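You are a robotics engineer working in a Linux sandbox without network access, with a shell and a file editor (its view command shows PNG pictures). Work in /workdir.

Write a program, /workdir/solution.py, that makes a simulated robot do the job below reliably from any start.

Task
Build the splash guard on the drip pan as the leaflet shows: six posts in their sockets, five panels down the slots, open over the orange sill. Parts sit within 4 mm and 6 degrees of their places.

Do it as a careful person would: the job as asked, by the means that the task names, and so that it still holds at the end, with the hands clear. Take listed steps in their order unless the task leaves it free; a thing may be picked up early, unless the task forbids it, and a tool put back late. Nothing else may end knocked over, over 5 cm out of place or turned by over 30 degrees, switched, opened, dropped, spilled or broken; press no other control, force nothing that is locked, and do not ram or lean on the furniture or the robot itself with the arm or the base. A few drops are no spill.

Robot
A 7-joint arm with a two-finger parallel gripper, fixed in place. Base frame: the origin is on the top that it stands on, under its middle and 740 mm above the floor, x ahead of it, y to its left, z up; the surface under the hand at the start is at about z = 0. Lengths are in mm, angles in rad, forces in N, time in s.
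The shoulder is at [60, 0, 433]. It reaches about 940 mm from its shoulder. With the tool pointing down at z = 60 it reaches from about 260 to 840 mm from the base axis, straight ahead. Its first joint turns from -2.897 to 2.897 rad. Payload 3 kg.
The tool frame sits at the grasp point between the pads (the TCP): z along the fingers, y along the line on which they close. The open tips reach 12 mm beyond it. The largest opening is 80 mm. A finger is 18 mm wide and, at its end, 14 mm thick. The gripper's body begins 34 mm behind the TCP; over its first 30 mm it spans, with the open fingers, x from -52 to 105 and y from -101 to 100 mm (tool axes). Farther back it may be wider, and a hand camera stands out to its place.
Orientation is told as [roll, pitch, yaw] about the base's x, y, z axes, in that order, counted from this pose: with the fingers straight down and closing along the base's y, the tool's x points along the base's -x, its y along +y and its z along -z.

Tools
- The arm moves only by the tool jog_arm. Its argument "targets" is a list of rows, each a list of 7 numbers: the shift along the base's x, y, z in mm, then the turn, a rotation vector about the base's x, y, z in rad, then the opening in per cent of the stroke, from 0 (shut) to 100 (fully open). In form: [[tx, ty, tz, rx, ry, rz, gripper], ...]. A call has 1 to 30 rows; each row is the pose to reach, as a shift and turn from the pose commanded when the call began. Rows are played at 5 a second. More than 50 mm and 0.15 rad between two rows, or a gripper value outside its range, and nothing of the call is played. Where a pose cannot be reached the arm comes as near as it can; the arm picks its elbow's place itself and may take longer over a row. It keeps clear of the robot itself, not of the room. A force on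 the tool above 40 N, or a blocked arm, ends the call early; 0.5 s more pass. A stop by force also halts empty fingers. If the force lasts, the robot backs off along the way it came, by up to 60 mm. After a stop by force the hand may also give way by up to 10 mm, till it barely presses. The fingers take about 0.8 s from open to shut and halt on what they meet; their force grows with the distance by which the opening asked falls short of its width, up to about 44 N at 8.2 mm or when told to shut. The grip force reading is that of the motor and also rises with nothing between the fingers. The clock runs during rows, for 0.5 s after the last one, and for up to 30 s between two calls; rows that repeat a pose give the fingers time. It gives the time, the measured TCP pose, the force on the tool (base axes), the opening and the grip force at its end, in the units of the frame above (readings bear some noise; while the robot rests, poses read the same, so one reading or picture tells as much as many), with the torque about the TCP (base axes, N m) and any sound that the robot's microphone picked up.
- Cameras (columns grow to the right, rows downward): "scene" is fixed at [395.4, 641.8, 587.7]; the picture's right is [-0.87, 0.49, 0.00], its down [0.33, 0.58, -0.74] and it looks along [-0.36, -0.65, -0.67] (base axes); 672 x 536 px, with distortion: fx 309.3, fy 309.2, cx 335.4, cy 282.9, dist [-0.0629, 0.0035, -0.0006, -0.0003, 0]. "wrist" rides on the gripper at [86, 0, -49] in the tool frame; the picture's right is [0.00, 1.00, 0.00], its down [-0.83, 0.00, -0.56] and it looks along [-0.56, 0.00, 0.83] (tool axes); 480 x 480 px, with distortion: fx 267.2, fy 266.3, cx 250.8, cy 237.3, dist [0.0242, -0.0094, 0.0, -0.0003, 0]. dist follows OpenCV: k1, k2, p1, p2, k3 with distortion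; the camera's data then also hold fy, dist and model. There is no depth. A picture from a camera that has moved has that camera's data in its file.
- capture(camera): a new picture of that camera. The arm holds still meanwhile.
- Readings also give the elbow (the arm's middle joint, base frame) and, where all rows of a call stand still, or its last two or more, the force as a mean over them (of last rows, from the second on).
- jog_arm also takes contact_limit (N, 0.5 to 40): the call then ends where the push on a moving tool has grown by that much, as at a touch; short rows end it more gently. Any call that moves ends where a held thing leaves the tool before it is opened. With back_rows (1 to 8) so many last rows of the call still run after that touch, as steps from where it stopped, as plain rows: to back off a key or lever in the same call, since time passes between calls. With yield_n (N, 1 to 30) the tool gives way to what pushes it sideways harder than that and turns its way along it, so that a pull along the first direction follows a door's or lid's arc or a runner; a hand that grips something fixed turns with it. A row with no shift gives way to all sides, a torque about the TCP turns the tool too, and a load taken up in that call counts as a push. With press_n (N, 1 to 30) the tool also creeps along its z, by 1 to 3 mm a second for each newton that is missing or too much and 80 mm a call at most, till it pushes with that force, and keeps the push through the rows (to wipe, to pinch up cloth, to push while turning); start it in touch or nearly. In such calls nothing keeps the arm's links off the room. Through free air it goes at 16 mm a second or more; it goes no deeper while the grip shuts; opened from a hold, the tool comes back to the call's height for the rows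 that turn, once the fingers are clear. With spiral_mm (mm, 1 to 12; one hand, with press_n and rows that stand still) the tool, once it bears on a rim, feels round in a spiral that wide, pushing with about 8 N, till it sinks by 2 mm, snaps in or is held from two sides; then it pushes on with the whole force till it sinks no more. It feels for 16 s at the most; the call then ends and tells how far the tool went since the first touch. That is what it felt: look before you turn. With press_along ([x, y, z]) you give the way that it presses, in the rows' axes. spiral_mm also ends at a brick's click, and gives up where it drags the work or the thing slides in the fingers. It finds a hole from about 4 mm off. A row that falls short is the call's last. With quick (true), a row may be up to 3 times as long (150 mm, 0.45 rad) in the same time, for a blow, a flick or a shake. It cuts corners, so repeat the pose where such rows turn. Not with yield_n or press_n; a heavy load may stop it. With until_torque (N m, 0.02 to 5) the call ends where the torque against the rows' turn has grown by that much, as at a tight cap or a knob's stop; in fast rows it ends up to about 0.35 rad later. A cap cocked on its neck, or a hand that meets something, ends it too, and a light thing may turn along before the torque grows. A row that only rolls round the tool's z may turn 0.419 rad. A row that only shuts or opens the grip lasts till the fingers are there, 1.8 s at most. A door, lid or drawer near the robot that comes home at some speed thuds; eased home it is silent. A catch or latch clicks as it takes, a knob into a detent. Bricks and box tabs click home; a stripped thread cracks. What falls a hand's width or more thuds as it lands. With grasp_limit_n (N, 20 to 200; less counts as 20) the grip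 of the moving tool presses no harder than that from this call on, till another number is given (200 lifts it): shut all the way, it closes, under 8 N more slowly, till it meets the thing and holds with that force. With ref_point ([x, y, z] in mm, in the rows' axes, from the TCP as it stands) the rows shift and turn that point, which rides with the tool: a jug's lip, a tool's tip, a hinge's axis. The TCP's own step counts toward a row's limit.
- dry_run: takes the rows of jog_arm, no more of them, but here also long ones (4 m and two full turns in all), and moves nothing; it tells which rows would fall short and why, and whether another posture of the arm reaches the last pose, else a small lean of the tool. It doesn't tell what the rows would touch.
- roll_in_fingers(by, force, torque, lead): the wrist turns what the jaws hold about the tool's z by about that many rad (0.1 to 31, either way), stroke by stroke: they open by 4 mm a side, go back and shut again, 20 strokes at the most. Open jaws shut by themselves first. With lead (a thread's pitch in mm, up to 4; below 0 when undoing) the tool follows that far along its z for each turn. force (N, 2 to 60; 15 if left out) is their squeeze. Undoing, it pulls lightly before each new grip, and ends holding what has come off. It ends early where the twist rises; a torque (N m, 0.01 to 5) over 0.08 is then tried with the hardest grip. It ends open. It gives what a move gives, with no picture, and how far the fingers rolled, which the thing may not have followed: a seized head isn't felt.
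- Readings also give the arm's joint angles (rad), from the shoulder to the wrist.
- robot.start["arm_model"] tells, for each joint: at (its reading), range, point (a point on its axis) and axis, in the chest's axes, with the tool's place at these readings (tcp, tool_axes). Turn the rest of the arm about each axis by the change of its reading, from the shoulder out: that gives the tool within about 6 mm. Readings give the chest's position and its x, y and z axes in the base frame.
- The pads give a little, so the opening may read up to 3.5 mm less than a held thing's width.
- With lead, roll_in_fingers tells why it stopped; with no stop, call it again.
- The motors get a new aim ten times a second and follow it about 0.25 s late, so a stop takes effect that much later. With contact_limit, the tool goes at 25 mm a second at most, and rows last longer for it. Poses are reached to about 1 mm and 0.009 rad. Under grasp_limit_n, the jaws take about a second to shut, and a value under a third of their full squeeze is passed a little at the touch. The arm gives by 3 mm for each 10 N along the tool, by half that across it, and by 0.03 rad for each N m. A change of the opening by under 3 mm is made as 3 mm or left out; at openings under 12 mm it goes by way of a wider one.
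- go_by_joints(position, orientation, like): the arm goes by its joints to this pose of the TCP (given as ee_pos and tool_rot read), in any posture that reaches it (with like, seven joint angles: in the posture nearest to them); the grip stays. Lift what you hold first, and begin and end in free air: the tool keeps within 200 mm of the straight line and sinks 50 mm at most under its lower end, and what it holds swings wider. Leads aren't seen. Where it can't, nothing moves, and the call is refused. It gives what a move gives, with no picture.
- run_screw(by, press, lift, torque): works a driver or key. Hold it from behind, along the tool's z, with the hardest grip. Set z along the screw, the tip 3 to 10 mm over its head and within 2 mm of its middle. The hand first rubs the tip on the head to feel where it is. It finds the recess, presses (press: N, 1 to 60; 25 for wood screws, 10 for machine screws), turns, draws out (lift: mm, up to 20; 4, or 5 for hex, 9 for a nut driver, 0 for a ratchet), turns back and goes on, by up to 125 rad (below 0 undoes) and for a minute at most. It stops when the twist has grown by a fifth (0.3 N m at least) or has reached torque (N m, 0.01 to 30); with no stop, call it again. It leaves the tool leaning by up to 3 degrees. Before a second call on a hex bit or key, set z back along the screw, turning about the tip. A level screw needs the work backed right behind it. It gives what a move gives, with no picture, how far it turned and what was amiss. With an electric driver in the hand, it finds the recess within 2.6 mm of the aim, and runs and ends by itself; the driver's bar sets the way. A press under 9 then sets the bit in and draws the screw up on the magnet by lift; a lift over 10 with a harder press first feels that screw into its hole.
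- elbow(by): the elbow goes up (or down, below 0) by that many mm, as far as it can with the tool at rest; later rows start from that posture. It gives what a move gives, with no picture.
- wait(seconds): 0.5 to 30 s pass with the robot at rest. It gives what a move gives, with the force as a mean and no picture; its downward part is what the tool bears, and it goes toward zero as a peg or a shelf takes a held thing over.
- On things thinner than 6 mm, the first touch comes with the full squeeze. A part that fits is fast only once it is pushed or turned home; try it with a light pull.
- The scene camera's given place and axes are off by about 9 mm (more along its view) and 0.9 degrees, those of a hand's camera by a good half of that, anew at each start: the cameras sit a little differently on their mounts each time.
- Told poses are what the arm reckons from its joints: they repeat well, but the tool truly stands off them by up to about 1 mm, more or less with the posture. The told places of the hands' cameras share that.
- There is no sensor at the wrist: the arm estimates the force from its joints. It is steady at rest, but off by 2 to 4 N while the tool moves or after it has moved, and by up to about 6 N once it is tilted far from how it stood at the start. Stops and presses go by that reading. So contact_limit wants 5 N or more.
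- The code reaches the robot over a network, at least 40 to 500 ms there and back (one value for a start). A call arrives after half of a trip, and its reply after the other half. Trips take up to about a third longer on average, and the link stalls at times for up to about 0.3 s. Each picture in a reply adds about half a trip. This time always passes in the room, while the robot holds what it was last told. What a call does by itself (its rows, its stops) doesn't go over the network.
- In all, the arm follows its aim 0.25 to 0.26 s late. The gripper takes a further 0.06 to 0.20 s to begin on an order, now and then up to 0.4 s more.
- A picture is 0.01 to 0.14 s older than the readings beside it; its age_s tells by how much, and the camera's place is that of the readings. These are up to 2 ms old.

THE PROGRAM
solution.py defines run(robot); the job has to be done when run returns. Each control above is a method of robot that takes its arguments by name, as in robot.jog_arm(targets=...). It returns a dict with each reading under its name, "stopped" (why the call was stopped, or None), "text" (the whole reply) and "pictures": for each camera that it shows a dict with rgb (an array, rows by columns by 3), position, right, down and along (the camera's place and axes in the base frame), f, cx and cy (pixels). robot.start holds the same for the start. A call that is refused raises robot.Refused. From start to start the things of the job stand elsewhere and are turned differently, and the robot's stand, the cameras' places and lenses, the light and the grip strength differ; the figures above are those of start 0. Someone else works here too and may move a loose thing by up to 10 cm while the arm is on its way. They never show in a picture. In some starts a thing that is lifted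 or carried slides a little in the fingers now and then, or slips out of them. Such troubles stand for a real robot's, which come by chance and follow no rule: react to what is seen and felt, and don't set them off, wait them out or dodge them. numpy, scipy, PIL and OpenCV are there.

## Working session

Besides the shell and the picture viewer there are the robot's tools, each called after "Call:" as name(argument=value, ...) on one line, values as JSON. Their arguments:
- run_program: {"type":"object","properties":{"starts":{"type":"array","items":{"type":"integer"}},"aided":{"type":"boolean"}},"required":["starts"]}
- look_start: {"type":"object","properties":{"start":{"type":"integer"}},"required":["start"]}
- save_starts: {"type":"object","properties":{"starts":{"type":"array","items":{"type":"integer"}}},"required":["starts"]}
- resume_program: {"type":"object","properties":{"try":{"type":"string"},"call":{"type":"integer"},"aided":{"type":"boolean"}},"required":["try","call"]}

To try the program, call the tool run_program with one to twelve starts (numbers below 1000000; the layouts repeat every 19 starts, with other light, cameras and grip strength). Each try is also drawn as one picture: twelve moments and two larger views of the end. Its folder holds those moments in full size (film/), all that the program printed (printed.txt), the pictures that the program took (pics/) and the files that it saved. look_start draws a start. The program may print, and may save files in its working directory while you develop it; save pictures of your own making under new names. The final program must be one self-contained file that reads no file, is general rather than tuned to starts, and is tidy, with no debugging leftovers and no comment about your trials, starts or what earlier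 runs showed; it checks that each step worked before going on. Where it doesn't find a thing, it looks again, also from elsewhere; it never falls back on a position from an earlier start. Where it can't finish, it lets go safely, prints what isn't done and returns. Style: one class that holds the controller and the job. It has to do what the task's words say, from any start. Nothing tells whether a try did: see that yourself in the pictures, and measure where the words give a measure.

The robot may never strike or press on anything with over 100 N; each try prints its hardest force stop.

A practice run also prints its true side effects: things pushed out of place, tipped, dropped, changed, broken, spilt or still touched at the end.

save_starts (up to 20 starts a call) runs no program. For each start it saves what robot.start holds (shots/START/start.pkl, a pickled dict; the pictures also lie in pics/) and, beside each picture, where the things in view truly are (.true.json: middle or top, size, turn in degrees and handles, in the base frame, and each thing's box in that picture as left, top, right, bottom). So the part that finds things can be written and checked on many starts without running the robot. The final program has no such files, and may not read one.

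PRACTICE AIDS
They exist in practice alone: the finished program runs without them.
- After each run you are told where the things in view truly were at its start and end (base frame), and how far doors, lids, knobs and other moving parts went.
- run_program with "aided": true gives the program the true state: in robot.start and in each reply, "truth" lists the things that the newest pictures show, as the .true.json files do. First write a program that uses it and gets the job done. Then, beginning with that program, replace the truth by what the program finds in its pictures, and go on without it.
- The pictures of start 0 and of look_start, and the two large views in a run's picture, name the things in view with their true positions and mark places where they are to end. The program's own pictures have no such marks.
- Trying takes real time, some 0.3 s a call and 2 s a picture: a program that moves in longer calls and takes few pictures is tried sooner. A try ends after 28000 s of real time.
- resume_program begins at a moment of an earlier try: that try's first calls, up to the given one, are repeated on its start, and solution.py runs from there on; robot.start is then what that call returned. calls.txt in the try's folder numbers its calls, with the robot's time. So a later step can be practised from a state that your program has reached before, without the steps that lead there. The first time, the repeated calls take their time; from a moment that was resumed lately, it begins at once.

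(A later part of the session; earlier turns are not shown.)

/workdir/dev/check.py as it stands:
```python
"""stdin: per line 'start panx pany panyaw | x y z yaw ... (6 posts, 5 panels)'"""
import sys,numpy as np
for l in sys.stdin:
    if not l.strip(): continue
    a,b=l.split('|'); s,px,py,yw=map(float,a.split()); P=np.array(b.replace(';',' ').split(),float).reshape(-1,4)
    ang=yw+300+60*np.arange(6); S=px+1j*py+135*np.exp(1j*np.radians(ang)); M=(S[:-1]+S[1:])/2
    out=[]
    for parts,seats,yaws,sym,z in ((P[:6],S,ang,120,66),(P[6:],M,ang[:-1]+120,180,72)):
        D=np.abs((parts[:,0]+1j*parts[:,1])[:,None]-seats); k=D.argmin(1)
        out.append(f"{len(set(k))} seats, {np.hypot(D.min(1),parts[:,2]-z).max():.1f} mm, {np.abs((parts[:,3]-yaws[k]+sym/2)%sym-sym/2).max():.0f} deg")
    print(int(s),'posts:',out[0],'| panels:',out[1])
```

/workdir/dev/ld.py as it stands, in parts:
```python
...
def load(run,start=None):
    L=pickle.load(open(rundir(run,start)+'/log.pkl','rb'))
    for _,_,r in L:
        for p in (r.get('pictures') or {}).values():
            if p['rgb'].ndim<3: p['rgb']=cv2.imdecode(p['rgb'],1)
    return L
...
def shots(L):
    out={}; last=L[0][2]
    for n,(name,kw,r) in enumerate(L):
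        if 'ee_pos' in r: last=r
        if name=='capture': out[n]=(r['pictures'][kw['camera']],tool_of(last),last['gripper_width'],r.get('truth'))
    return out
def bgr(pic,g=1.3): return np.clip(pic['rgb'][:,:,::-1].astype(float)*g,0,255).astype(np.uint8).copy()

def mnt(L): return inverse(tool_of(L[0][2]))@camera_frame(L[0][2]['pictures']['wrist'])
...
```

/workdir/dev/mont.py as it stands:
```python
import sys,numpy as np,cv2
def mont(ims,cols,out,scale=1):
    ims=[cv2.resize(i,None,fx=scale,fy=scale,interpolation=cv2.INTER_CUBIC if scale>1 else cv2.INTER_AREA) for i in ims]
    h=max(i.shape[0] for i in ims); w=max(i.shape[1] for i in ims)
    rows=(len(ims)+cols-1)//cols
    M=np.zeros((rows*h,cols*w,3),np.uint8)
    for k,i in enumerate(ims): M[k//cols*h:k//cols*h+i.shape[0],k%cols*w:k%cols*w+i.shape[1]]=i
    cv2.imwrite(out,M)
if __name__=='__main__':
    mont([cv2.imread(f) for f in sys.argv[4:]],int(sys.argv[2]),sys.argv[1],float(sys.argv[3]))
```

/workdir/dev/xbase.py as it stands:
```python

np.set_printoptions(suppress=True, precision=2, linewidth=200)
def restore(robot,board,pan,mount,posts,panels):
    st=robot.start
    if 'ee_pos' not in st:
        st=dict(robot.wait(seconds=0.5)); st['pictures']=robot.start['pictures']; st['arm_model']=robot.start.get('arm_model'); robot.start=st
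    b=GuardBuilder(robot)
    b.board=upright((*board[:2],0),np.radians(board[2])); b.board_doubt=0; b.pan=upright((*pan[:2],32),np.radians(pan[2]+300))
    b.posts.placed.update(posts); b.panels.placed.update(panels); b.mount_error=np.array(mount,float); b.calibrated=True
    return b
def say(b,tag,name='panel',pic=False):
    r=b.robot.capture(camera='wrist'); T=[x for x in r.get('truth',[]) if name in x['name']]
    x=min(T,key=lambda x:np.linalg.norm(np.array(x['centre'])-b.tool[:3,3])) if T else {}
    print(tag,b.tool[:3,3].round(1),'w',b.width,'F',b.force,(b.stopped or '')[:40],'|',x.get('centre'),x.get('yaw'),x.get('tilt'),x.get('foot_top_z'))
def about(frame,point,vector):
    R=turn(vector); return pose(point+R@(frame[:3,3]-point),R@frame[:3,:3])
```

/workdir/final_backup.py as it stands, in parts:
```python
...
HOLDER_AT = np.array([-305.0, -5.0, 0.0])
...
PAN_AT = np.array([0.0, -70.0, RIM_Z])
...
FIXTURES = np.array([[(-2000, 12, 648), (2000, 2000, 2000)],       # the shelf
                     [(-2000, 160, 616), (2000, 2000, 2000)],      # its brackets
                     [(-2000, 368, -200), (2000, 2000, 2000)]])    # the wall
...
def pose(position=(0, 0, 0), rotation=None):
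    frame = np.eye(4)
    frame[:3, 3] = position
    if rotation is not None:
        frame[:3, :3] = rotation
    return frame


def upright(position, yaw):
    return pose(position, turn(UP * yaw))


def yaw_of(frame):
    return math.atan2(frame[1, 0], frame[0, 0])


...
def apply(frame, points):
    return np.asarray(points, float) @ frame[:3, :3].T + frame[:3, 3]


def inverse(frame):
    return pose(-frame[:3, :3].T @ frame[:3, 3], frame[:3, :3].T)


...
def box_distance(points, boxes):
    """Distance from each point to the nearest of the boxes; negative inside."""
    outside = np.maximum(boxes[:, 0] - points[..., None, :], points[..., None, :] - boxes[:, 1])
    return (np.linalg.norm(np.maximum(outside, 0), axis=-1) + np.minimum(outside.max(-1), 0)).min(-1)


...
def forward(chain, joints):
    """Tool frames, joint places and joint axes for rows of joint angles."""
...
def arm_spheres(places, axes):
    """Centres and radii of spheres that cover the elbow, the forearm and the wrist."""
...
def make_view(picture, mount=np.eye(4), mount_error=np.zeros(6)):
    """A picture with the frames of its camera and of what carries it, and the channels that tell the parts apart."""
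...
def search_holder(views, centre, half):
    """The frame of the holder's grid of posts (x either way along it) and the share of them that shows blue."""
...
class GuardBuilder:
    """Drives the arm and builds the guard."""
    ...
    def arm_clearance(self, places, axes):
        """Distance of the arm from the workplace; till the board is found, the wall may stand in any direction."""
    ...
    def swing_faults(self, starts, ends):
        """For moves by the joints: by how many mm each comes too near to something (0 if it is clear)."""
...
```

Call:
run_program(starts=[1010,1011,1012,1013,1014,1015,1016,1017,1018,1019])

```text
start 1010: the program ran to its end; ended at 382 s after 231 calls; force stops 0; side effects: none; picture: runs/064_start1010/film.png
truly, at the start (base frame, mm): hexagonal drip pan middle [450.0, -283.0, 27.0], turned -111.0 degrees; slotted corner post middle [803.0, -265.0, 60.0], turned 180.0 degrees; slotted corner post middle [738.0, -265.0, 60.0], turned -155.0 degrees; slotted corner post middle [673.0, -265.0, 60.0], turned -130.0 degrees; slotted corner post middle [803.0, -355.0, 60.0], turned -105.0 degrees; slotted corner post middle [738.0, -355.0, 60.0], turned -80.0 degrees; slotted corner post middle [673.0, -355.0, 60.0], turned -55.0 degrees; guard panel middle [133.0, -215.0, 48.0], turned 180.0 degrees; guard panel middle [133.0, -263.0, 48.0], turned 180.0 degrees; guard panel middle [133.0, -311.0, 48.0], turned 180.0 degrees; guard panel middle [133.0, -359.0, 48.0], turned 180.0 degrees; guard panel middle [133.0, -407.0, 48.0], turned 180.0 degrees
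truly, at the end (base frame, mm): hexagonal drip pan middle [449.0, -281.0, 27.0], turned -110.0 degrees; slotted corner post middle [363.0, -177.0, 66.0], turned 9.0 degrees; slotted corner post middle [316.0, -304.0, 66.0], turned -170.0 degrees; slotted corner post middle [402.0, -408.0, 66.0], turned 130.0 degrees; slotted corner post middle [497.0, -155.0, 66.0], turned -170.0 degrees; slotted corner post middle [583.0, -259.0, 66.0], turned -110.0 degrees; slotted corner post middle [536.0, -386.0, 66.0], turned -50.0 degrees; guard panel middle [540.0, -208.0, 72.0], turned -50.0 degrees; guard panel middle [430.0, -166.0, 72.0], turned -170.0 degrees; guard panel middle [559.0, -322.0, 72.0], turned -110.0 degrees; guard panel middle [360.0, -356.0, 72.0], turned -51.0 degrees; guard panel middle [469.0, -397.0, 72.0], turned -171.0 degrees; splash guard kit board middle [433.0, -315.0, 14.0], turned 180.0 degrees; splash guard leaflet middle [433.0, -583.0, 133.0], turned 180.0 degrees
The splash guard is built.

start 1011: the program ran to its end; ended at 344 s after 229 calls; force stops 0; side effects: none; picture: runs/064_start1011/film.png
truly, at the start (base frame, mm): hexagonal drip pan middle [405.0, -215.0, 27.0], turned -7.0 degrees; slotted corner post middle [803.0, -265.0, 60.0], turned 180.0 degrees; slotted corner post middle [738.0, -265.0, 60.0], turned -155.0 degrees; slotted corner post middle [673.0, -265.0, 60.0], turned -130.0 degrees; slotted corner post middle [803.0, -355.0, 60.0], turned -105.0 degrees; slotted corner post middle [738.0, -355.0, 60.0], turned -80.0 degrees; slotted corner post middle [673.0, -355.0, 60.0], turned -55.0 degrees; guard panel middle [133.0, -215.0, 48.0], turned 180.0 degrees; guard panel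 middle [133.0, -263.0, 48.0], turned 180.0 degrees; guard panel middle [133.0, -311.0, 48.0], turned 180.0 degrees; guard panel middle [133.0, -359.0, 48.0], turned 180.0 degrees; guard panel middle [133.0, -407.0, 48.0], turned 180.0 degrees; splash guard kit board middle [433.0, -315.0, 14.0], turned 180.0 degrees
truly, at the end (base frame, mm): hexagonal drip pan middle [404.0, -214.0, 27.0], turned -7.0 degrees; slotted corner post middle [485.0, -106.0, 66.0], turned 53.0 degrees; slotted corner post middle [538.0, -230.0, 66.0], turned -126.0 degrees; slotted corner post middle [458.0, -338.0, 66.0], turned 173.0 degrees; slotted corner post middle [351.0, -90.0, 66.0], turned 113.0 degrees; slotted corner post middle [270.0, -198.0, 66.0], turned 53.0 degrees; slotted corner post middle [323.0, -322.0, 66.0], turned -126.0 degrees; guard panel middle [418.0, -98.0, 72.0], turned -7.0 degrees; guard panel middle [512.0, -168.0, 72.0], turned -67.0 degrees; guard panel middle [310.0, -144.0, 72.0], turned -127.0 degrees; guard panel middle [297.0, -261.0, 72.0], turned 113.0 degrees; guard panel middle [498.0, -284.0, 72.0], turned -127.0 degrees; splash guard kit board middle [433.0, -315.0, 14.0], turned 180.0 degrees; splash guard leaflet middle [433.0, -583.0, 133.0], turned 180.0 degrees
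The splash guard is built.

start 1012: the program ran to its end; ended at 352 s after 225 calls; force stops 0; side effects: none; picture: runs/064_start1012/film.png
truly, at the start (base frame, mm): hexagonal drip pan middle [335.0, -185.0, 27.0], turned 97.0 degrees; slotted corner post middle [703.0, -265.0, 60.0], turned 180.0 degrees; slotted corner post middle [638.0, -265.0, 60.0], turned -155.0 degrees; slotted corner post middle [573.0, -265.0, 60.0], turned -130.0 degrees; slotted corner post middle [703.0, -355.0, 60.0], turned -105.0 degrees; slotted corner post middle [638.0, -355.0, 60.0], turned -80.0 degrees; slotted corner post middle [573.0, -355.0, 60.0], turned -55.0 degrees; guard panel middle [33.0, -215.0, 48.0], turned 180.0 degrees; guard panel middle [33.0, -263.0, 48.0], turned 180.0 degrees; guard panel middle [33.0, -311.0, 48.0], turned 180.0 degrees; guard panel middle [33.0, -359.0, 48.0], turned 180.0 degrees; guard panel middle [33.0, -407.0, 48.0], turned 180.0 degrees; splash guard kit board middle [333.0, -315.0, 14.0], turned 180.0 degrees; splash guard leaflet middle [333.0, -583.0, 133.0], turned 180.0 degrees
truly, at the end (base frame, mm): hexagonal drip pan middle [335.0, -186.0, 27.0], turned 97.0 degrees; slotted corner post middle [442.0, -105.0, 66.0], turned 157.0 degrees; slotted corner post middle [460.0, -238.0, 66.0], turned -143.0 degrees; slotted corner post middle [352.0, -320.0, 66.0], turned 157.0 degrees; slotted corner post middle [318.0, -52.0, 66.0], turned 97.0 degrees; slotted corner post middle [210.0, -134.0, 66.0], turned 37.0 degrees; slotted corner post middle [227.0, -268.0, 66.0], turned 97.0 degrees; guard panel middle [380.0, -78.0, 72.0], turned 157.0 degrees; guard panel middle [265.0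, -93.0, 72.0], turned -143.0 degrees; guard panel middle [218.0, -202.0, 72.0], turned 97.0 degrees; guard panel middle [406.0, -280.0, 72.0], turned -143.0 degrees; guard panel middle [290.0, -294.0, 72.0], turned 157.0 degrees; splash guard kit board middle [333.0, -315.0, 14.0], turned 180.0 degrees
The splash guard is built.

start 1013: the program ran to its end; ended at 376 s after 248 calls; force stops 0; side effects: none; picture: runs/064_start1013/film.png
truly, at the start (base frame, mm): hexagonal drip pan middle [444.0, 59.0, 27.0], turned 46.0 degrees; slotted corner post middle [720.0, 345.0, 60.0], turned -135.0 degrees; slotted corner post middle [674.0, 299.0, 60.0], turned -110.0 degrees; slotted corner post middle [628.0, 253.0, 60.0], turned -85.0 degrees; slotted corner post middle [783.0, 281.0, 60.0], turned -60.0 degrees; slotted corner post middle [738.0, 235.0, 60.0], turned -35.0 degrees; slotted corner post middle [692.0, 189.0, 60.0], turned -10.0 degrees; guard panel middle [211.0, -93.0, 48.0], turned -135.0 degrees; guard panel middle [245.0, -127.0, 48.0], turned -135.0 degrees; guard panel middle [279.0, -161.0, 48.0], turned -135.0 degrees; guard panel middle [312.0, -195.0, 48.0], turned -135.0 degrees; guard panel middle [346.0, -229.0, 48.0], turned -135.0 degrees; splash guard leaflet middle [683.0, -141.0, 133.0], turned -135.0 degrees; splash guard kit board middle [494.0, 48.0, 14.0], turned -135.0 degrees
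truly, at the end (base frame, mm): hexagonal drip pan middle [444.0, 59.0, 27.0], turned 46.0 degrees; slotted corner post middle [314.0, 92.0, 66.0], turned 46.0 degrees; slotted corner post middle [350.0, -38.0, 66.0], turned 106.0 degrees; slotted corner post middle [481.0, -71.0, 66.0], turned 166.0 degrees; slotted corner post middle [408.0, 189.0, 66.0], turned -15.0 degrees; slotted corner post middle [539.0, 156.0, 66.0], turned -74.0 degrees; slotted corner post middle [576.0, 26.0, 66.0], turned -14.0 degrees; guard panel middle [473.0, 173.0, 72.0], turned 166.0 degrees; guard panel middle [361.0, 141.0, 72.0], turned 46.0 degrees; guard panel middle [331.0, 28.0, 72.0], turned 105.0 degrees; guard panel middle [558.0, 91.0, 72.0], turned -74.0 degrees; guard panel middle [416.0, -54.0, 72.0], turned 166.0 degrees; splash guard kit board middle [494.0, 48.0, 14.0], turned -135.0 degrees; splash guard leaflet middle [683.0, -141.0, 133.0], turned -135.0 degrees
The splash guard is built.

start 1014: the program ran to its end; ended at 341 s after 236 calls; force stops 0; side effects: none; picture: runs/064_start1014/film.png
truly, at the start (base frame, mm): hexagonal drip pan middle [401.0, -185.0, 27.0], turned -2.0 degrees; slotted corner post middle [803.0, -265.0, 60.0], turned 180.0 degrees; slotted corner post middle [738.0, -265.0, 60.0], turned -155.0 degrees; slotted corner post middle [673.0, -265.0, 60.0], turned -130.0 degrees; slotted corner post middle [803.0, -355.0, 60.0], turned -105.0 degrees; slotted corner post middle [738.0, -355.0, 60.0], turned -80.0 degrees; slotted corner post middle [673.0, -355.0, 60.0], turned -55.0 degrees; guard panel middle [133.0, -215.0, 48.0], turned 180.0 degrees; guard panel middle [133.0, -263.0,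 48.0], turned 180.0 degrees; guard panel middle [133.0, -311.0, 48.0], turned 180.0 degrees; guard panel middle [133.0, -359.0, 48.0], turned 180.0 degrees; guard panel middle [133.0, -407.0, 48.0], turned 180.0 degrees; splash guard kit board middle [433.0, -315.0, 14.0], turned 180.0 degrees; splash guard leaflet middle [433.0, -583.0, 133.0], turned 180.0 degrees
truly, at the end (base frame, mm): hexagonal drip pan middle [401.0, -185.0, 27.0], turned -2.0 degrees; slotted corner post middle [473.0, -70.0, 66.0], turned 58.0 degrees; slotted corner post middle [537.0, -189.0, 66.0], turned -122.0 degrees; slotted corner post middle [465.0, -305.0, 66.0], turned 178.0 degrees; slotted corner post middle [337.0, -66.0, 66.0], turned 118.0 degrees; slotted corner post middle [266.0, -181.0, 66.0], turned 58.0 degrees; slotted corner post middle [330.0, -300.0, 66.0], turned -122.0 degrees; guard panel middle [405.0, -68.0, 72.0], turned 178.0 degrees; guard panel middle [505.0, -131.0, 72.0], turned -62.0 degrees; guard panel middle [302.0, -123.0, 72.0], turned -122.0 degrees; guard panel middle [298.0, -241.0, 72.0], turned 118.0 degrees; guard panel middle [501.0, -248.0, 72.0], turned -122.0 degrees; splash guard kit board middle [433.0, -315.0, 14.0], turned 180.0 degrees; splash guard leaflet middle [433.0, -583.0, 133.0], turned 180.0 degrees
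The splash guard is built.

start 1015: the program ran to its end; ended at 367 s after 226 calls; force stops 0; side effects: none; picture: runs/064_start1015/film.png
truly, at the start (base frame, mm): hexagonal drip pan middle [476.0, 152.0, 27.0], turned -64.0 degrees; slotted corner post middle [755.0, 380.0, 60.0], turned -135.0 degrees; slotted corner post middle [709.0, 335.0, 60.0], turned -110.0 degrees; slotted corner post middle [663.0, 289.0, 60.0], turned -85.0 degrees; slotted corner post middle [819.0, 317.0, 60.0], turned -60.0 degrees; slotted corner post middle [773.0, 271.0, 60.0], turned -35.0 degrees; slotted corner post middle [727.0, 225.0, 60.0], turned -10.0 degrees; guard panel middle [246.0, -58.0, 48.0], turned -135.0 degrees; guard panel middle [280.0, -92.0, 48.0], turned -135.0 degrees; guard panel middle [314.0, -126.0, 48.0], turned -135.0 degrees; guard panel middle [348.0, -160.0, 48.0], turned -135.0 degrees; guard panel middle [382.0, -194.0, 48.0], turned -135.0 degrees
truly, at the end (base frame, mm): hexagonal drip pan middle [476.0, 152.0, 27.0], turned -64.0 degrees; slotted corner post middle [341.0, 162.0, 66.0], turned 57.0 degrees; slotted corner post middle [400.0, 40.0, 66.0], turned 115.0 degrees; slotted corner post middle [535.0, 30.0, 66.0], turned 176.0 degrees; slotted corner post middle [417.0, 274.0, 66.0], turned -125.0 degrees; slotted corner post middle [552.0, 264.0, 66.0], turned -64.0 degrees; slotted corner post middle [611.0, 142.0, 66.0], turned -4.0 degrees; guard panel middle [379.0, 219.0, 72.0], turned -124.0 degrees; guard panel middle [484.0, 269.0, 72.0], turned -4.0 degrees; guard panel middle [582.0, 203.0, 72.0], turned -64.0 degrees; guard panel middle [467.0, 35.0, 72.0], turned -4.0 degrees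; guard panel middle [573.0, 87.0, 72.0], turned -124.0 degrees; splash guard kit board middle [529.0, 83.0, 14.0], turned -135.0 degrees; splash guard leaflet middle [718.0, -106.0, 133.0], turned -135.0 degrees
The splash guard is built.

start 1016: the program ran to its end; ended at 397 s after 227 calls; force stops 0; side effects: none; picture: runs/064_start1016/film.png
truly, at the start (base frame, mm): hexagonal drip pan middle [484.0, 162.0, 27.0], turned -154.0 degrees; slotted corner post middle [755.0, 380.0, 60.0], turned -135.0 degrees; slotted corner post middle [709.0, 334.0, 60.0], turned -110.0 degrees; slotted corner post middle [663.0, 288.0, 60.0], turned -85.0 degrees; slotted corner post middle [819.0, 317.0, 60.0], turned -60.0 degrees; slotted corner post middle [773.0, 271.0, 60.0], turned -35.0 degrees; slotted corner post middle [727.0, 225.0, 60.0], turned -10.0 degrees; guard panel middle [246.0, -58.0, 48.0], turned -135.0 degrees; guard panel middle [280.0, -92.0, 48.0], turned -135.0 degrees; guard panel middle [314.0, -126.0, 48.0], turned -135.0 degrees; guard panel middle [348.0, -160.0, 48.0], turned -135.0 degrees; guard panel middle [382.0, -194.0, 48.0], turned -135.0 degrees; splash guard leaflet middle [718.0, -106.0, 133.0], turned -135.0 degrees; splash guard kit board middle [529.0, 83.0, 14.0], turned -135.0 degrees
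truly, at the end (base frame, mm): hexagonal drip pan middle [484.0, 162.0, 27.0], turned -154.0 degrees; slotted corner post middle [493.0, 298.0, 66.0], turned -154.0 degrees; slotted corner post middle [606.0, 222.0, 66.0], turned -94.0 degrees; slotted corner post middle [597.0, 88.0, 66.0], turned -154.0 degrees; slotted corner post middle [372.0, 238.0, 66.0], turned 146.0 degrees; slotted corner post middle [364.0, 103.0, 66.0], turned -154.0 degrees; slotted corner post middle [475.0, 27.0, 66.0], turned -94.0 degrees; guard panel middle [368.0, 170.0, 72.0], turned -94.0 degrees; guard panel middle [551.0, 259.0, 72.0], turned -34.0 degrees; guard panel middle [420.0, 65.0, 72.0], turned -34.0 degrees; guard panel middle [601.0, 155.0, 72.0], turned -94.0 degrees; guard panel middle [537.0, 58.0, 72.0], turned -154.0 degrees; splash guard kit board middle [529.0, 83.0, 14.0], turned -135.0 degrees; splash guard leaflet middle [718.0, -106.0, 133.0], turned -135.0 degrees
The splash guard is built.

start 1017: the program ran to its end; ended at 422 s after 265 calls; force stops 0; side effects: none; picture: runs/064_start1017/film.png
truly, at the start (base frame, mm): hexagonal drip pan middle [355.0, -239.0, 27.0], turned -95.0 degrees; slotted corner post middle [753.0, -265.0, 60.0], turned 180.0 degrees; slotted corner post middle [688.0, -265.0, 60.0], turned -155.0 degrees; slotted corner post middle [623.0, -265.0, 60.0], turned -130.0 degrees; slotted corner post middle [753.0, -355.0, 60.0], turned -105.0 degrees; slotted corner post middle [688.0, -355.0, 60.0], turned -80.0 degrees; slotted corner post middle [623.0, -355.0, 60.0], turned -55.0 degrees; guard panel middle [83.0, -215.0, 48.0], turned 180.0 degrees; guard panel middle [83.0,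 -263.0, 48.0], turned 180.0 degrees; guard panel middle [83.0, -311.0, 48.0], turned 180.0 degrees; guard panel middle [83.0, -359.0, 48.0], turned 180.0 degrees; guard panel middle [83.0, -407.0, 48.0], turned 180.0 degrees; splash guard kit board middle [383.0, -315.0, 14.0], turned 180.0 degrees; splash guard leaflet middle [383.0, -583.0, 133.0], turned 180.0 degrees
truly, at the end (base frame, mm): hexagonal drip pan middle [354.0, -239.0, 27.0], turned -95.0 degrees; slotted corner post middle [243.0, -162.0, 66.0], turned 25.0 degrees; slotted corner post middle [232.0, -297.0, 66.0], turned 85.0 degrees; slotted corner post middle [343.0, -374.0, 66.0], turned 145.0 degrees; slotted corner post middle [365.0, -105.0, 66.0], turned -155.0 degrees; slotted corner post middle [476.0, -181.0, 66.0], turned -95.0 degrees; slotted corner post middle [465.0, -316.0, 66.0], turned -35.0 degrees; guard panel middle [420.0, -143.0, 72.0], turned -35.0 degrees; guard panel middle [471.0, -249.0, 72.0], turned -94.0 degrees; guard panel middle [304.0, -134.0, 72.0], turned 25.0 degrees; guard panel middle [287.0, -335.0, 72.0], turned 145.0 degrees; guard panel middle [403.0, -346.0, 72.0], turned -154.0 degrees; splash guard kit board middle [383.0, -315.0, 14.0], turned -180.0 degrees; splash guard leaflet middle [383.0, -583.0, 133.0], turned 180.0 degrees
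Setback: stopped in row 4: the held thing left the tool; the commanded pose is now the measured one.
Setback: stopped in row 4: the held thing left the tool; the commanded pose is now the measured one.
The splash guard is built.

start 1018: the program ran to its end; ended at 423 s after 242 calls; force stops 0; side effects: none; picture: runs/064_start1018/film.png
truly, at the start (base frame, mm): hexagonal drip pan middle [529.0, 83.0, 27.0], turned -135.0 degrees; slotted corner post middle [755.0, 380.0, 60.0], turned -135.0 degrees; slotted corner post middle [709.0, 334.0, 60.0], turned -110.0 degrees; slotted corner post middle [663.0, 288.0, 60.0], turned -85.0 degrees; slotted corner post middle [819.0, 317.0, 60.0], turned -60.0 degrees; slotted corner post middle [773.0, 271.0, 60.0], turned -35.0 degrees; slotted corner post middle [727.0, 225.0, 60.0], turned -10.0 degrees; guard panel middle [246.0, -58.0, 48.0], turned -135.0 degrees; guard panel middle [280.0, -92.0, 48.0], turned -135.0 degrees; guard panel middle [314.0, -126.0, 48.0], turned -135.0 degrees; guard panel middle [348.0, -160.0, 48.0], turned -135.0 degrees; guard panel middle [382.0, -194.0, 48.0], turned -135.0 degrees; splash guard kit board middle [529.0, 83.0, 14.0], turned -135.0 degrees; splash guard leaflet middle [718.0, -106.0, 133.0], turned -135.0 degrees
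truly, at the end (base frame, mm): hexagonal drip pan middle [528.0, 84.0, 27.0], turned -135.0 degrees; slotted corner post middle [398.0, 119.0, 66.0], turned 45.0 degrees; slotted corner post middle [433.0, -11.0, 66.0], turned 105.0 degrees; slotted corner post middle [564.0, -46.0, 66.0], turned 165.0 degrees; slotted corner post middle [493.0, 215.0, 66.0], turned -135.0 degrees; slotted corner post middle [623.0, 180.0, 66.0], turned -75.0 degrees; slotted corner post middle [659.0, 50.0, 66.0], turned -15.0 degrees; guard panel middle [558.0, 198.0, 72.0], turned -15.0 degrees; guard panel middle [415.0, 55.0, 72.0], turned -75.0 degrees; guard panel middle [498.0, -28.0, 72.0], turned 165.0 degrees; guard panel middle [641.0, 115.0, 72.0], turned -75.0 degrees; guard panel middle [610.0, 2.0, 72.0], turned -135.0 degrees; splash guard kit board middle [529.0, 83.0, 14.0], turned -135.0 degrees; splash guard leaflet middle [718.0, -106.0, 133.0], turned -135.0 degrees
Setback: stopped in row 3: the held thing left the tool; the commanded pose is now the measured one.
The splash guard is built.

start 1019: the program ran to its end; ended at 387 s after 238 calls; force stops 0; side effects: none; picture: runs/064_start1019/film.png
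truly, at the start (base frame, mm): hexagonal drip pan middle [494.0, 64.0, 27.0], turned 33.0 degrees; slotted corner post middle [755.0, 380.0, 60.0], turned -135.0 degrees; slotted corner post middle [709.0, 334.0, 60.0], turned -110.0 degrees; slotted corner post middle [663.0, 288.0, 60.0], turned -85.0 degrees; slotted corner post middle [819.0, 317.0, 60.0], turned -60.0 degrees; slotted corner post middle [773.0, 271.0, 60.0], turned -35.0 degrees; slotted corner post middle [727.0, 225.0, 60.0], turned -10.0 degrees; guard panel middle [246.0, -58.0, 48.0], turned -135.0 degrees; guard panel middle [280.0, -92.0, 48.0], turned -135.0 degrees; guard panel middle [314.0, -126.0, 48.0], turned -135.0 degrees; guard panel middle [348.0, -160.0, 48.0], turned -135.0 degrees; guard panel middle [382.0, -194.0, 48.0], turned -135.0 degrees; splash guard leaflet middle [718.0, -106.0, 133.0], turned -135.0 degrees; splash guard kit board middle [529.0, 83.0, 14.0], turned -135.0 degrees
truly, at the end (base frame, mm): hexagonal drip pan middle [496.0, 64.0, 27.0], turned 33.0 degrees; slotted corner post middle [489.0, 200.0, 66.0], turned -147.0 degrees; slotted corner post middle [609.0, 138.0, 66.0], turned 153.0 degrees; slotted corner post middle [616.0, 3.0, 66.0], turned -148.0 degrees; slotted corner post middle [376.0, 126.0, 66.0], turned 153.0 degrees; slotted corner post middle [382.0, -9.0, 66.0], turned -147.0 degrees; slotted corner post middle [502.0, -70.0, 66.0], turned -87.0 degrees; guard panel middle [432.0, 163.0, 72.0], turned -147.0 degrees; guard panel middle [550.0, 169.0, 72.0], turned -27.0 degrees; guard panel middle [379.0, 59.0, 72.0], turned -87.0 degrees; guard panel middle [443.0, -40.0, 72.0], turned 153.0 degrees; guard panel middle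 [613.0, 70.0, 72.0], turned -87.0 degrees; splash guard kit board middle [529.0, 83.0, 14.0], turned -135.0 degrees; splash guard leaflet middle [718.0, -106.0, 133.0], turned -135.0 degrees
Setback: the arm was blocked; the commanded pose is now the measured one.
The splash guard is built.
```

```bash
cd /workdir; python3 dev/check.py <<'E'
1010 449 -281 -110|363 -177 66 9;316 -304 66 -170;402 -408 66 130;497 -155 66 -170;583 -259 66 -110;536 -386 66 -50;540 -208 72 -50;430 -166 72 -170;559 -322 72 -110;360 -356 72 -51;469 -397 72 -171
1011 404 -214 -7|485 -106 66 53;538 -230 66 -126;458 -338 66 173;351 -90 66 113;270 -198 66 53;323 -322 66 -126;418 -98 72 -7;512 -168 72 -67;310 -144 72 -127;297 -261 72 113;498 -284 72 -127
1012 335 -186 97|442 -105 66 157;460 -238 66 -143;352 -320 66 157;318 -52 66 97;210 -134 66 37;227 -268 66 97;380 -78 72 157;265 -93 72 -143;218 -202 72 97;406 -280 72 -143;290 -294 72 157
1013 444 59 46|314 92 66 46;350 -38 66 106;481 -71 66 166;408 189 66 -15;539 156 66 -74;576 26 66 -14;473 173 72 166;361 141 72 46;331 28 72 105;558 91 72 -74;416 -54 72 166
1014 401 -185 -2|473 -70 66 58;537 -189 66 -122;465 -305 66 178;337 -66 66 118;266 -181 66 58;330 -300 66 -122;405 -68 72 178;505 -131 72 -62;302 -123 72 -122;298 -241 72 118;501 -248 72 -122
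1015 476 152 -64|341 162 66 57;400 40 66 115;535 30 66 176;417 274 66 -125;552 264 66 -64;611 142 66 -4;379 219 72 -124;484 269 72 -4;582 203 72 -64;467 35 72 -4;573 87 72 -124
1016 484 162 -154|493 298 66 -154;606 222 66 -94;597 88 66 -154;372 238 66 146;364 103 66 -154;475 27 66 -94;368 170 72 -94;551 259 72 -34;420 65 72 -34;601 155 72 -94;537 58 72 -154
1017 354 -239 -95|243 -162 66 25;232 -297 66 85;343 -374 66 145;365 -105 66 -155;476 -181 66 -95;465 -316 66 -35;420 -143 72 -35;471 -249 72 -94;304 -134 72 25;287 -335 72 145;403 -346 72 -154
1018 528 84 -135|398 119 66 45;433 -11 66 105;564 -46 66 165;493 215 66 -135;623 180 66 -75;659 50 66 -15;558 198 72 -15;415 55 72 -75;498 -28 72 165;641 115 72 -75;610 2 72 -135
1019 496 64 33|489 200 66 -147;609 138 66 153;616 3 66 -148;376 126 66 153;382 -9 66 -147;502 -70 66 -87;432 163 72 -147;550 169 72 -27;379 59 72 -87;443 -40 72 153;613 70 72 -87
E
grep -c "blocked" runs/0[3-6]*/printed.txt | grep -v ":0"; awk '{printf "%s:%s:%s ", $1,$2,substr($4,1,3)}' runs/064_start1019/calls.txt; python3 dev/mk.py
```

```text
1010 posts: 6 seats, 2.0 mm, 1 deg | panels: 5 seats, 2.6 mm, 1 deg
1011 posts: 6 seats, 1.3 mm, 1 deg | panels: 5 seats, 1.5 mm, 0 deg
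1012 posts: 6 seats, 1.0 mm, 0 deg | panels: 5 seats, 2.0 mm, 0 deg
1013 posts: 6 seats, 1.2 mm, 1 deg | panels: 5 seats, 1.6 mm, 1 deg
1014 posts: 6 seats, 1.3 mm, 0 deg | panels: 5 seats, 1.3 mm, 0 deg
1015 posts: 6 seats, 0.7 mm, 1 deg | panels: 5 seats, 1.6 mm, 0 deg
1016 posts: 6 seats, 1.8 mm, 0 deg | panels: 5 seats, 2.1 mm, 0 deg
1017 posts: 6 seats, 1.0 mm, 0 deg | panels: 5 seats, 1.1 mm, 1 deg
1018 posts: 6 seats, 1.1 mm, 0 deg | panels: 5 seats, 1.3 mm, 0 deg
1019 posts: 6 seats, 1.3 mm, 1 deg | panels: 5 seats, 1.2 mm, 0 deg
runs/041_start49/printed.txt:2
runs/044_start59/printed.txt:1
runs/046_start59/printed.txt:8
runs/064_start1019/printed.txt:1
1:0.1:cap 2:0.5:cap 3:3.4:go_ 4:5.1:jog 5:6.0:jog 6:6.3:cap 7:6.7:cap 8:9.3:go_ 9:11.4:go_ 10:11.7:cap 11:14.4:go_ 12:16.7:go_ 13:16.9:cap 14:18.6:go_ 15:18.9:cap 16:21.8:go_ 17:22.0:cap 18:24.7:go_ 19:24.9:cap 20:27.6:go_ 21:27.9:cap 22:31.0:go_ 23:33.0:go_ 24:33.3:cap 25:37.5:go_ 26:37.8:dry 27:39.3:jog 28:39.6:cap 29:41.3:jog 30:43.9:jog 31:45.5:jog 32:47.5:jog 33:47.8:cap 34:50.5:go_ 35:52.0:go_ 36:52.4:dry 37:54.0:jog 38:54.3:cap 39:56.4:jog 40:58.9:jog 41:60.2:jog 42:61.8:jog 43:62.0:cap 44:66.4:go_ 45:66.7:dry 46:68.2:jog 47:68.5:cap 48:70.1:jog 49:72.5:jog 50:74.0:jog 51:76.0:jog 52:76.2:cap 53:79.3:go_ 54:81.2:go_ 55:81.5:dry 56:83.0:jog 57:83.3:cap 58:85.4:jog 59:87.8:jog 60:89.2:jog 61:90.7:jog 62:91.0:cap 63:95.3:go_ 64:97.3:go_ 65:97.6:dry 66:99.2:jog 67:99.4:cap 68:101.2:jog 69:103.5:jog 70:105.1:jog 71:107.0:jog 72:107.3:cap 73:110.7:go_ 74:111.0:dry 75:112.5:jog 76:112.8:cap 77:114.9:jog 78:117.4:jog 79:118.9:jog 80:120.4:jog 81:120.7:cap 82:125.5:go_ 83:125.7:dry 84:127.2:jog 85:127.6:cap 86:129.3:jog 87:131.6:jog 88:133.2:jog 89:135.2:jog 90:135.4:cap 91:138.3:go_ 92:140.4:go_ 93:140.7:dry 94:142.3:jog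 95:142.5:cap 96:144.6:jog 97:147.0:jog 98:148.5:jog 99:150.1:jog 100:150.3:cap 101:155.3:go_ 102:157.5:go_ 103:157.8:dry 104:159.3:jog 105:159.6:cap 106:161.3:jog 107:163.9:jog 108:165.5:jog 109:167.4:jog 110:167.7:cap 111:170.4:go_ 112:172.6:go_ 113:172.8:dry 114:174.3:jog 115:174.6:cap 116:176.7:jog 117:179.0:jog 118:180.4:jog 119:181.9:jog 120:182.2:cap 121:186.8:go_ 122:188.8:go_ 123:189.1:dry 124:190.6:jog 125:190.9:cap 126:192.6:jog 127:195.0:jog 128:196.5:jog 129:198.5:jog 130:198.7:cap 131:202.0:go_ 132:204.6:go_ 133:204.9:dry 134:206.4:jog 135:206.7:cap 136:208.8:jog 137:211.1:jog 138:212.5:jog 139:214.0:jog 140:214.3:cap 141:218.7:go_ 142:219.0:cap 143:223.4:go_ 144:225.8:go_ 145:226.1:dry 146:227.6:jog 147:227.9:cap 148:229.7:jog 149:232.4:jog 150:233.7:jog 151:235.6:jog 152:235.9:cap 153:239.3:go_ 154:239.6:dry 155:241.8:jog 156:242.0:cap 157:244.3:jog 158:250.3:jog 159:251.7:jog 160:253.9:jog 161:254.2:cap 162:258.4:go_ 163:258.7:dry 164:260.2:jog 165:260.4:cap 166:262.3:jog 167:264.8:jog 168:266.8:jog 169:268.8:jog 170:269.1:cap 171:272.9:go_ 172:273.1:dry 173:274.6:jog 174:274.9:cap 175:277.2:jog 176:283.0:jog 177:284.3:jog 178:286.5:jog 179:286.7:cap 180:288.6:go_ 181:288.9:cap 182:293.3:go_ 183:293.6:dry 184:295.1:jog 185:295.4:cap 186:297.3:jog 187:299.6:jog 188:301.1:jog 189:303.1:jog 190:303.4:cap 191:305.7:go_ 192:306.0:dry 193:307.3:jog 194:307.6:cap 195:309.9:jog 196:315.7:jog 197:317.1:jog 198:319.3:jog 199:319.5:cap 200:322.8:go_ 201:323.0:dry 202:324.8:jog 203:325.1:cap 204:327.2:jog 205:329.8:jog 206:331.2:jog 207:333.4:jog 208:333.6:cap 209:336.5:go_ 210:338.1:go_ 211:338.4:dry 212:339.7:jog 213:340.0:cap 214:342.3:jog 215:348.1:jog 216:349.6:jog 217:351.8:jog 218:352.0:cap 219:356.3:go_ 220:356.5:dry 221:358.1:jog 222:358.3:cap 223:360.5:jog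 224:362.9:jog 225:364.2:jog 226:366.5:jog 227:366.7:cap 228:369.9:go_ 229:370.1:dry 230:372.2:jog 231:372.5:cap 232:374.7:jog 233:380.2:jog 234:382.0:jog 235:384.2:jog 236:384.5:cap 237:386.6:go_ 238:386.9:cap DROPS=[]
STOP=99
RESUME=None
```

Call:
run_program(starts=[1019], aided=true)

```text
start 1019: the program ran to its end; ended at 387 s after 238 calls; force stops 1, the hardest at 67 N; side effects: none; picture: runs/065_start1019/film.png
truly, at the start (base frame, mm): hexagonal drip pan middle [494.0, 64.0, 27.0], turned 33.0 degrees; slotted corner post middle [755.0, 380.0, 60.0], turned -135.0 degrees; slotted corner post middle [709.0, 334.0, 60.0], turned -110.0 degrees; slotted corner post middle [663.0, 288.0, 60.0], turned -85.0 degrees; slotted corner post middle [819.0, 317.0, 60.0], turned -60.0 degrees; slotted corner post middle [773.0, 271.0, 60.0], turned -35.0 degrees; slotted corner post middle [727.0, 225.0, 60.0], turned -10.0 degrees; guard panel middle [246.0, -58.0, 48.0], turned -135.0 degrees; guard panel middle [280.0, -92.0, 48.0], turned -135.0 degrees; guard panel middle [314.0, -126.0, 48.0], turned -135.0 degrees; guard panel middle [348.0, -160.0, 48.0], turned -135.0 degrees; guard panel middle [382.0, -194.0, 48.0], turned -135.0 degrees; splash guard leaflet middle [718.0, -106.0, 133.0], turned -135.0 degrees; splash guard kit board middle [529.0, 83.0, 14.0], turned -135.0 degrees
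truly, at the end (base frame, mm): hexagonal drip pan middle [496.0, 64.0, 27.0], turned 33.0 degrees; slotted corner post middle [490.0, 200.0, 66.0], turned -148.0 degrees; slotted corner post middle [610.0, 137.0, 66.0], turned 153.0 degrees; slotted corner post middle [616.0, 2.0, 66.0], turned -147.0 degrees; slotted corner post middle [376.0, 126.0, 66.0], turned 153.0 degrees; slotted corner post middle [382.0, -8.0, 66.0], turned -147.0 degrees; slotted corner post middle [502.0, -71.0, 66.0], turned -87.0 degrees; guard panel middle [433.0, 163.0, 72.0], turned -147.0 degrees; guard panel middle [550.0, 168.0, 72.0], turned -27.0 degrees; guard panel middle [379.0, 59.0, 72.0], turned -87.0 degrees; guard panel middle [443.0, -40.0, 72.0], turned 152.0 degrees; guard panel middle [613.0, 69.0, 72.0], turned -87.0 degrees; splash guard kit board middle [529.0, 83.0, 14.0], turned -135.0 degrees; splash guard leaflet middle [718.0, -106.0, 133.0], turned -135.0 degrees
```

```bash
cd /workdir && head -22 runs/065_start1019/printed.txt | cut -c1-230; cat > /tmp/a.py <<'E'
exec(open('/workdir/dev/ld.py').read())
L=load(65,1019); S=shots(L)
print(L[0][2]['text'][:500]); print(L[3][1]); print(L[3][2]['text'][:900])
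for a,b in ((1,2),(6,7)):
    v=[make_view(S[a][0],mnt(L)),make_view(S[b][0])]
    h,sh=search_holder(v,(450,-50),550); print(h[:3,3],np.degrees(yaw_of(h)),sh)
mont([bgr(S[n][0],1.1) for n in (1,2,6,7)],2,'/tmp/m.png')
E
python3 /tmp/a.py
```

```text
  #1 capture {'camera': 'wrist'}
  #2 capture {'camera': 'scene'}
  #3 go_ t=3.2 p=[580.6, 116.8, 365.3] F=[-0.2, -1.0, 0.2] w=79.9 q=[-0.08, 0.0, 0.28, 2.26, 0.13, 0.81, -0.32] dq=0.77 the force on the tool passed its limit at 67 N (the readings
  #4 jog t=4.4 p=[555.7, 62.0, 349.3] F=[-0.4, -0.5, -0.9] w=79.9 q=[-0.13, -0.06, 0.23, 2.38, 0.14, 0.77, -0.34] 
Setback: the force on the tool passed its limit at 67 N (the readings are from after the stop); the commanded pose is now the measured one.
  #5 jog t=5.3 p=[555.8, 62.2, 349.3] F=[-0.2, -0.4, -0.8] w=79.9 q=[-0.13, -0.06, 0.23, 2.38, 0.14, 0.77, -0.34] 
  #6 capture {'camera': 'wrist'}
  #7 capture {'camera': 'scene'}
  #8 go_ t=8.9 p=[523.2, 251.9, 265.2] F=[0.3, -2.2, -0.3] w=79.9 q=[0.29, 0.24, 0.15, 2.21, 0.29, 0.83, -0.28] dq=0.00 
  #9 go_ t=12.2 p=[748.5, 309.7, 282.1] F=[-0.9, -1.0, -0.6] w=79.9 q=[0.56, 0.83, -0.2, 1.22, 0.17, 1.1, -0.18] dq=0.01 
  #10 capture {'camera': 'wrist'}
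survey_holder@10 [[-243.2, -48.1], [-243.1, 38.2], [-305.2, -47.9], [-305.1, 38.0], [-366.8, -47.9], [-366.6, 37.7]]
  #11 go_ t=15.1 p=[632.1, 199.3, 339.9] F=[0.3, 0.2, -0.9] w=79.9 q=[0.44, 0.27, -0.12, 1.96, 0.09, 0.92, -0.22] dq=0.02 
  #12 go_ t=17.3 p=[441.0, 112.2, 323.4] F=[0.0, -1.3, 0.0] w=79.9 q=[0.3, -0.28, -0.01, 2.69, -0.01, 0.74, -0.23] dq=0.01 
  #13 capture {'camera': 'wrist'}
find_pan@13 [38.0, 56.3, 0.0] [0.0, 0.0, 107.9]
  #14 go_ t=19.2 p=[492.5, 66.4, 249.6] F=[-1.5, -0.4, -0.7] w=79.9 q=[0.21, 0.01, -0.05, 2.6, 0.0, 0.53, -0.0] dq=0.02 
  #15 capture {'camera': 'wrist'}
  #16 go_ t=22.2 p=[492.2, 66.3, 249.8] F=[-0.7, -0.6, -0.1] w=79.9 q=[0.19, 0.01, -0.04, 2.61, -0.0, 0.53, -1.18] dq=0.02 
  #17 capture {'camera': 'wrist'}
  #18 go_ t=25.1 p=[492.3, 65.9, 249.4] F=[-0.6, -0.6, -0.6] w=79.9 q=[0.17, 0.01, -0.02, 2.61, -0.0, 0.52, -2.37] dq=0.02 
  #19 capture {'camera': 'wrist'}
time: 0.0
ee_pos: [447.8, -174.9, 278.2]
tool_rot: [0.0, 0.0, 0.0]
wrist_force: [0.0, 0.0, 0.0]
ft_torque: [0.0, 0.0, 0.0]
gripper_width: 79.9
grip_force: 0.1
joint angles: [-0.417, -0.094, -0.007, 2.635, -0.002, 0.6, -0.422]
elbow: [108.1, -21.9, 755.0]
chest position: [-0.0, -0.1, 433.1]
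chest axes: [[1.0, -0.0002, 0.0], [0.0002, 1.0, 0.0], [0.0, 0.0, 1.0]]
{'position': [513.2417164493879, 391.20212589530865, 442.74379747784633], 'orientation': [0.17834069936342362, -0.15794676228267202, 0.777986041105599], 'like': [0.6903956807467088, 0.07549573613966587, -0.02538998045323576, 1.9846314093929573, 0.24126959617435195, 0.9585279982279185, -0.2541818919095028]}
time: 3.2
ee_pos: [580.6, 116.8, 365.3]
tool_rot: [0.079, -0.089, 0.428]
wrist_force: [-0.2, -1.0, 0.2]
ft_torque: [0.12, 0.01, 0.02]
gripper_width: 79.9
grip_force: 0.0
joint angles: [-0.084, 0.005, 0.281, 2.262, 0.131, 0.81, -0.321]
elbow: [142.1, 16.0, 749.1]
chest position: [-0.0, 0.0, 433.1]
chest axes: [[1.0, 0.0001, 0.0], [-0.0001, 1.0, 0.0], [0.0, 0.0, 1.0]]
stops so far: 1, the hardest at 67 N
stopped: the force on the tool passed its limit at 67 N (the readings are from after the stop); the commanded pose is now the measured one
[758. 306.   0.] 45.00000000000001 0.8988356
[752. 312.   0.] 45.00000000000001 0.88376427
```

View /tmp/m.png

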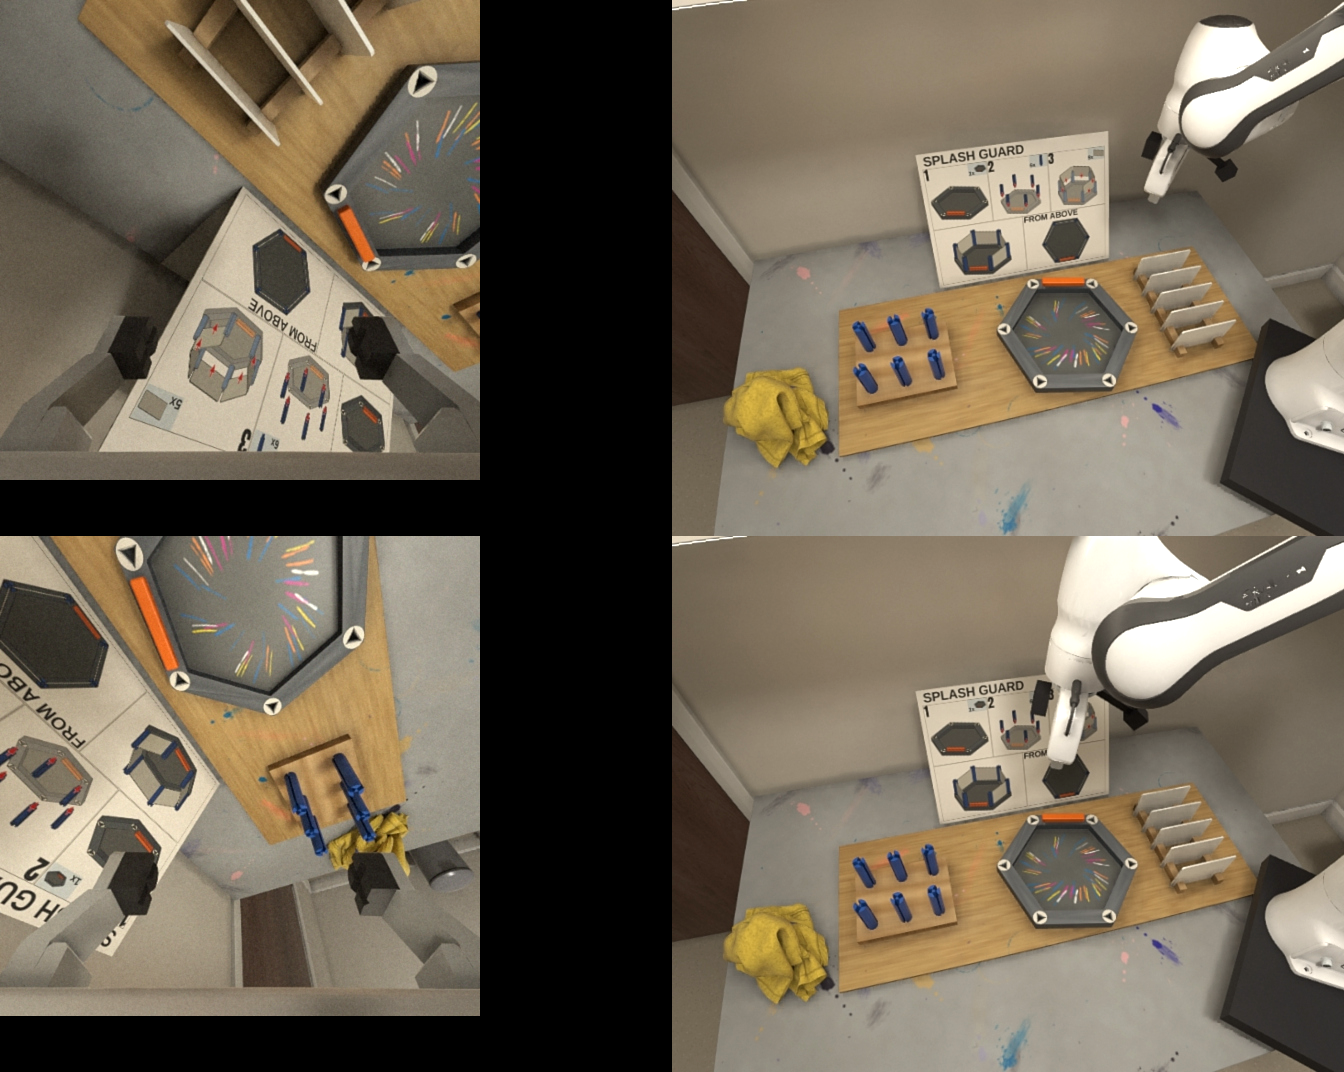

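```bash
cd /workdir && cat > /tmp/a.py <<'E'
exec(open('/workdir/dev/ld.py').read())
exec(open('/workdir/dev/off.py').read())
L=load(65,1019)
b=GuardBuilder(Record(start=L[0][2],Refused=KeyError))
q0=np.array(L[0][2]['joint angles']); q1=np.array(L[3][1]['like']); qs=np.array(L[3][2]['joint angles'])
Q=np.vstack([q0+np.linspace(0,1,15)[:,None]*(q1-q0),qs])
T,P,A=forward(b.chain,Q)
C,R=arm_spheres(P,A)
for name,board,d in (('true',upright((529,83,0),np.radians(-135)),0),('est',upright((758,306,0),np.radians(-135))@pose(-HOLDER_AT),40)):
    b.board,b.board_doubt=board,d; b.pan=board@pose(PAN_AT)
    print(name,b.arm_clearance(P,A).round(0))
    loc=apply(inverse(board),C); D=box_distance(loc,FIXTURES)-R
    if d==0:
        for i in range(len(Q)): k=D[i].argmin(); print(i,k,loc[i,k].round(0),D[i,k].round(0),T[i,:3,3].round(0),loc[i,10].round(0),D[i,10].round(0))
print(b.swing_faults(q0[None],q1[None]))
E
python3 /tmp/a.py; ls runs/065_start1019/film
```

```text
true [  4.   5.   8.  14.  22.  27.  16.   5.  -7. -15.  -2.  25.  60.  99. 141.  -6.]
0 6 [280. -65. 637.] 4.0 [ 448. -175.  278.] [240. 125. 508.] 53.0
1 6 [261. -67. 643.] 5.0 [ 475. -149.  288.] [205. 124. 518.] 44.0
2 6 [241. -70. 649.] 8.0 [ 499. -119.  299.] [170. 120. 529.] 36.0
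3 6 [221. -76. 655.] 14.0 [521. -86. 309.] [135. 113. 539.] 30.0
4 6 [202. -84. 662.] 22.0 [540. -50. 320.] [ 99. 102. 550.] 28.0
5 10 [ 64.  87. 561.] 27.0 [556. -12. 332.] [ 64.  87. 561.] 27.0
6 10 [ 30.  69. 572.] 16.0 [568.  29. 343.] [ 30.  69. 572.] 16.0
7 10 [ -3.  47. 583.] 5.0 [577.  72. 355.] [ -3.  47. 583.] 5.0
8 10 [-34.  22. 595.] -7.0 [581. 117. 367.] [-34.  22. 595.] -7.0
9 10 [-63.  -6. 606.] -15.0 [581. 162. 379.] [-63.  -6. 606.] -15.0
10 10 [-91. -37. 618.] -2.0 [577. 209. 391.] [-91. -37. 618.] -2.0
11 10 [-115.  -71.  630.] 25.0 [568. 255. 404.] [-115.  -71.  630.] 25.0
12 10 [-137. -108.  642.] 60.0 [554. 301. 417.] [-137. -108.  642.] 60.0
13 10 [-156. -147.  654.] 99.0 [536. 347. 430.] [-156. -147.  654.] 99.0
14 10 [-171. -189.  666.] 141.0 [513. 391. 443.] [-171. -189.  666.] 141.0
15 10 [-34.  23. 594.] -6.0 [581. 116. 366.] [-34.  23. 594.] -6.0
est [-27. -26. -22. -17.  -9.   1.  13.   5.  -7. -18. -25.  -4.  30.  69. 110.  -6.]
(array([0.]), array([94.86]))
00_0s.png
01_12s.png
02_33s.png
03_57s.png
04_80s.png
05_104s.png
06_126s.png
07_159s.png
08_199s.png
09_250s.png
10_316s.png
11_387s.png
```

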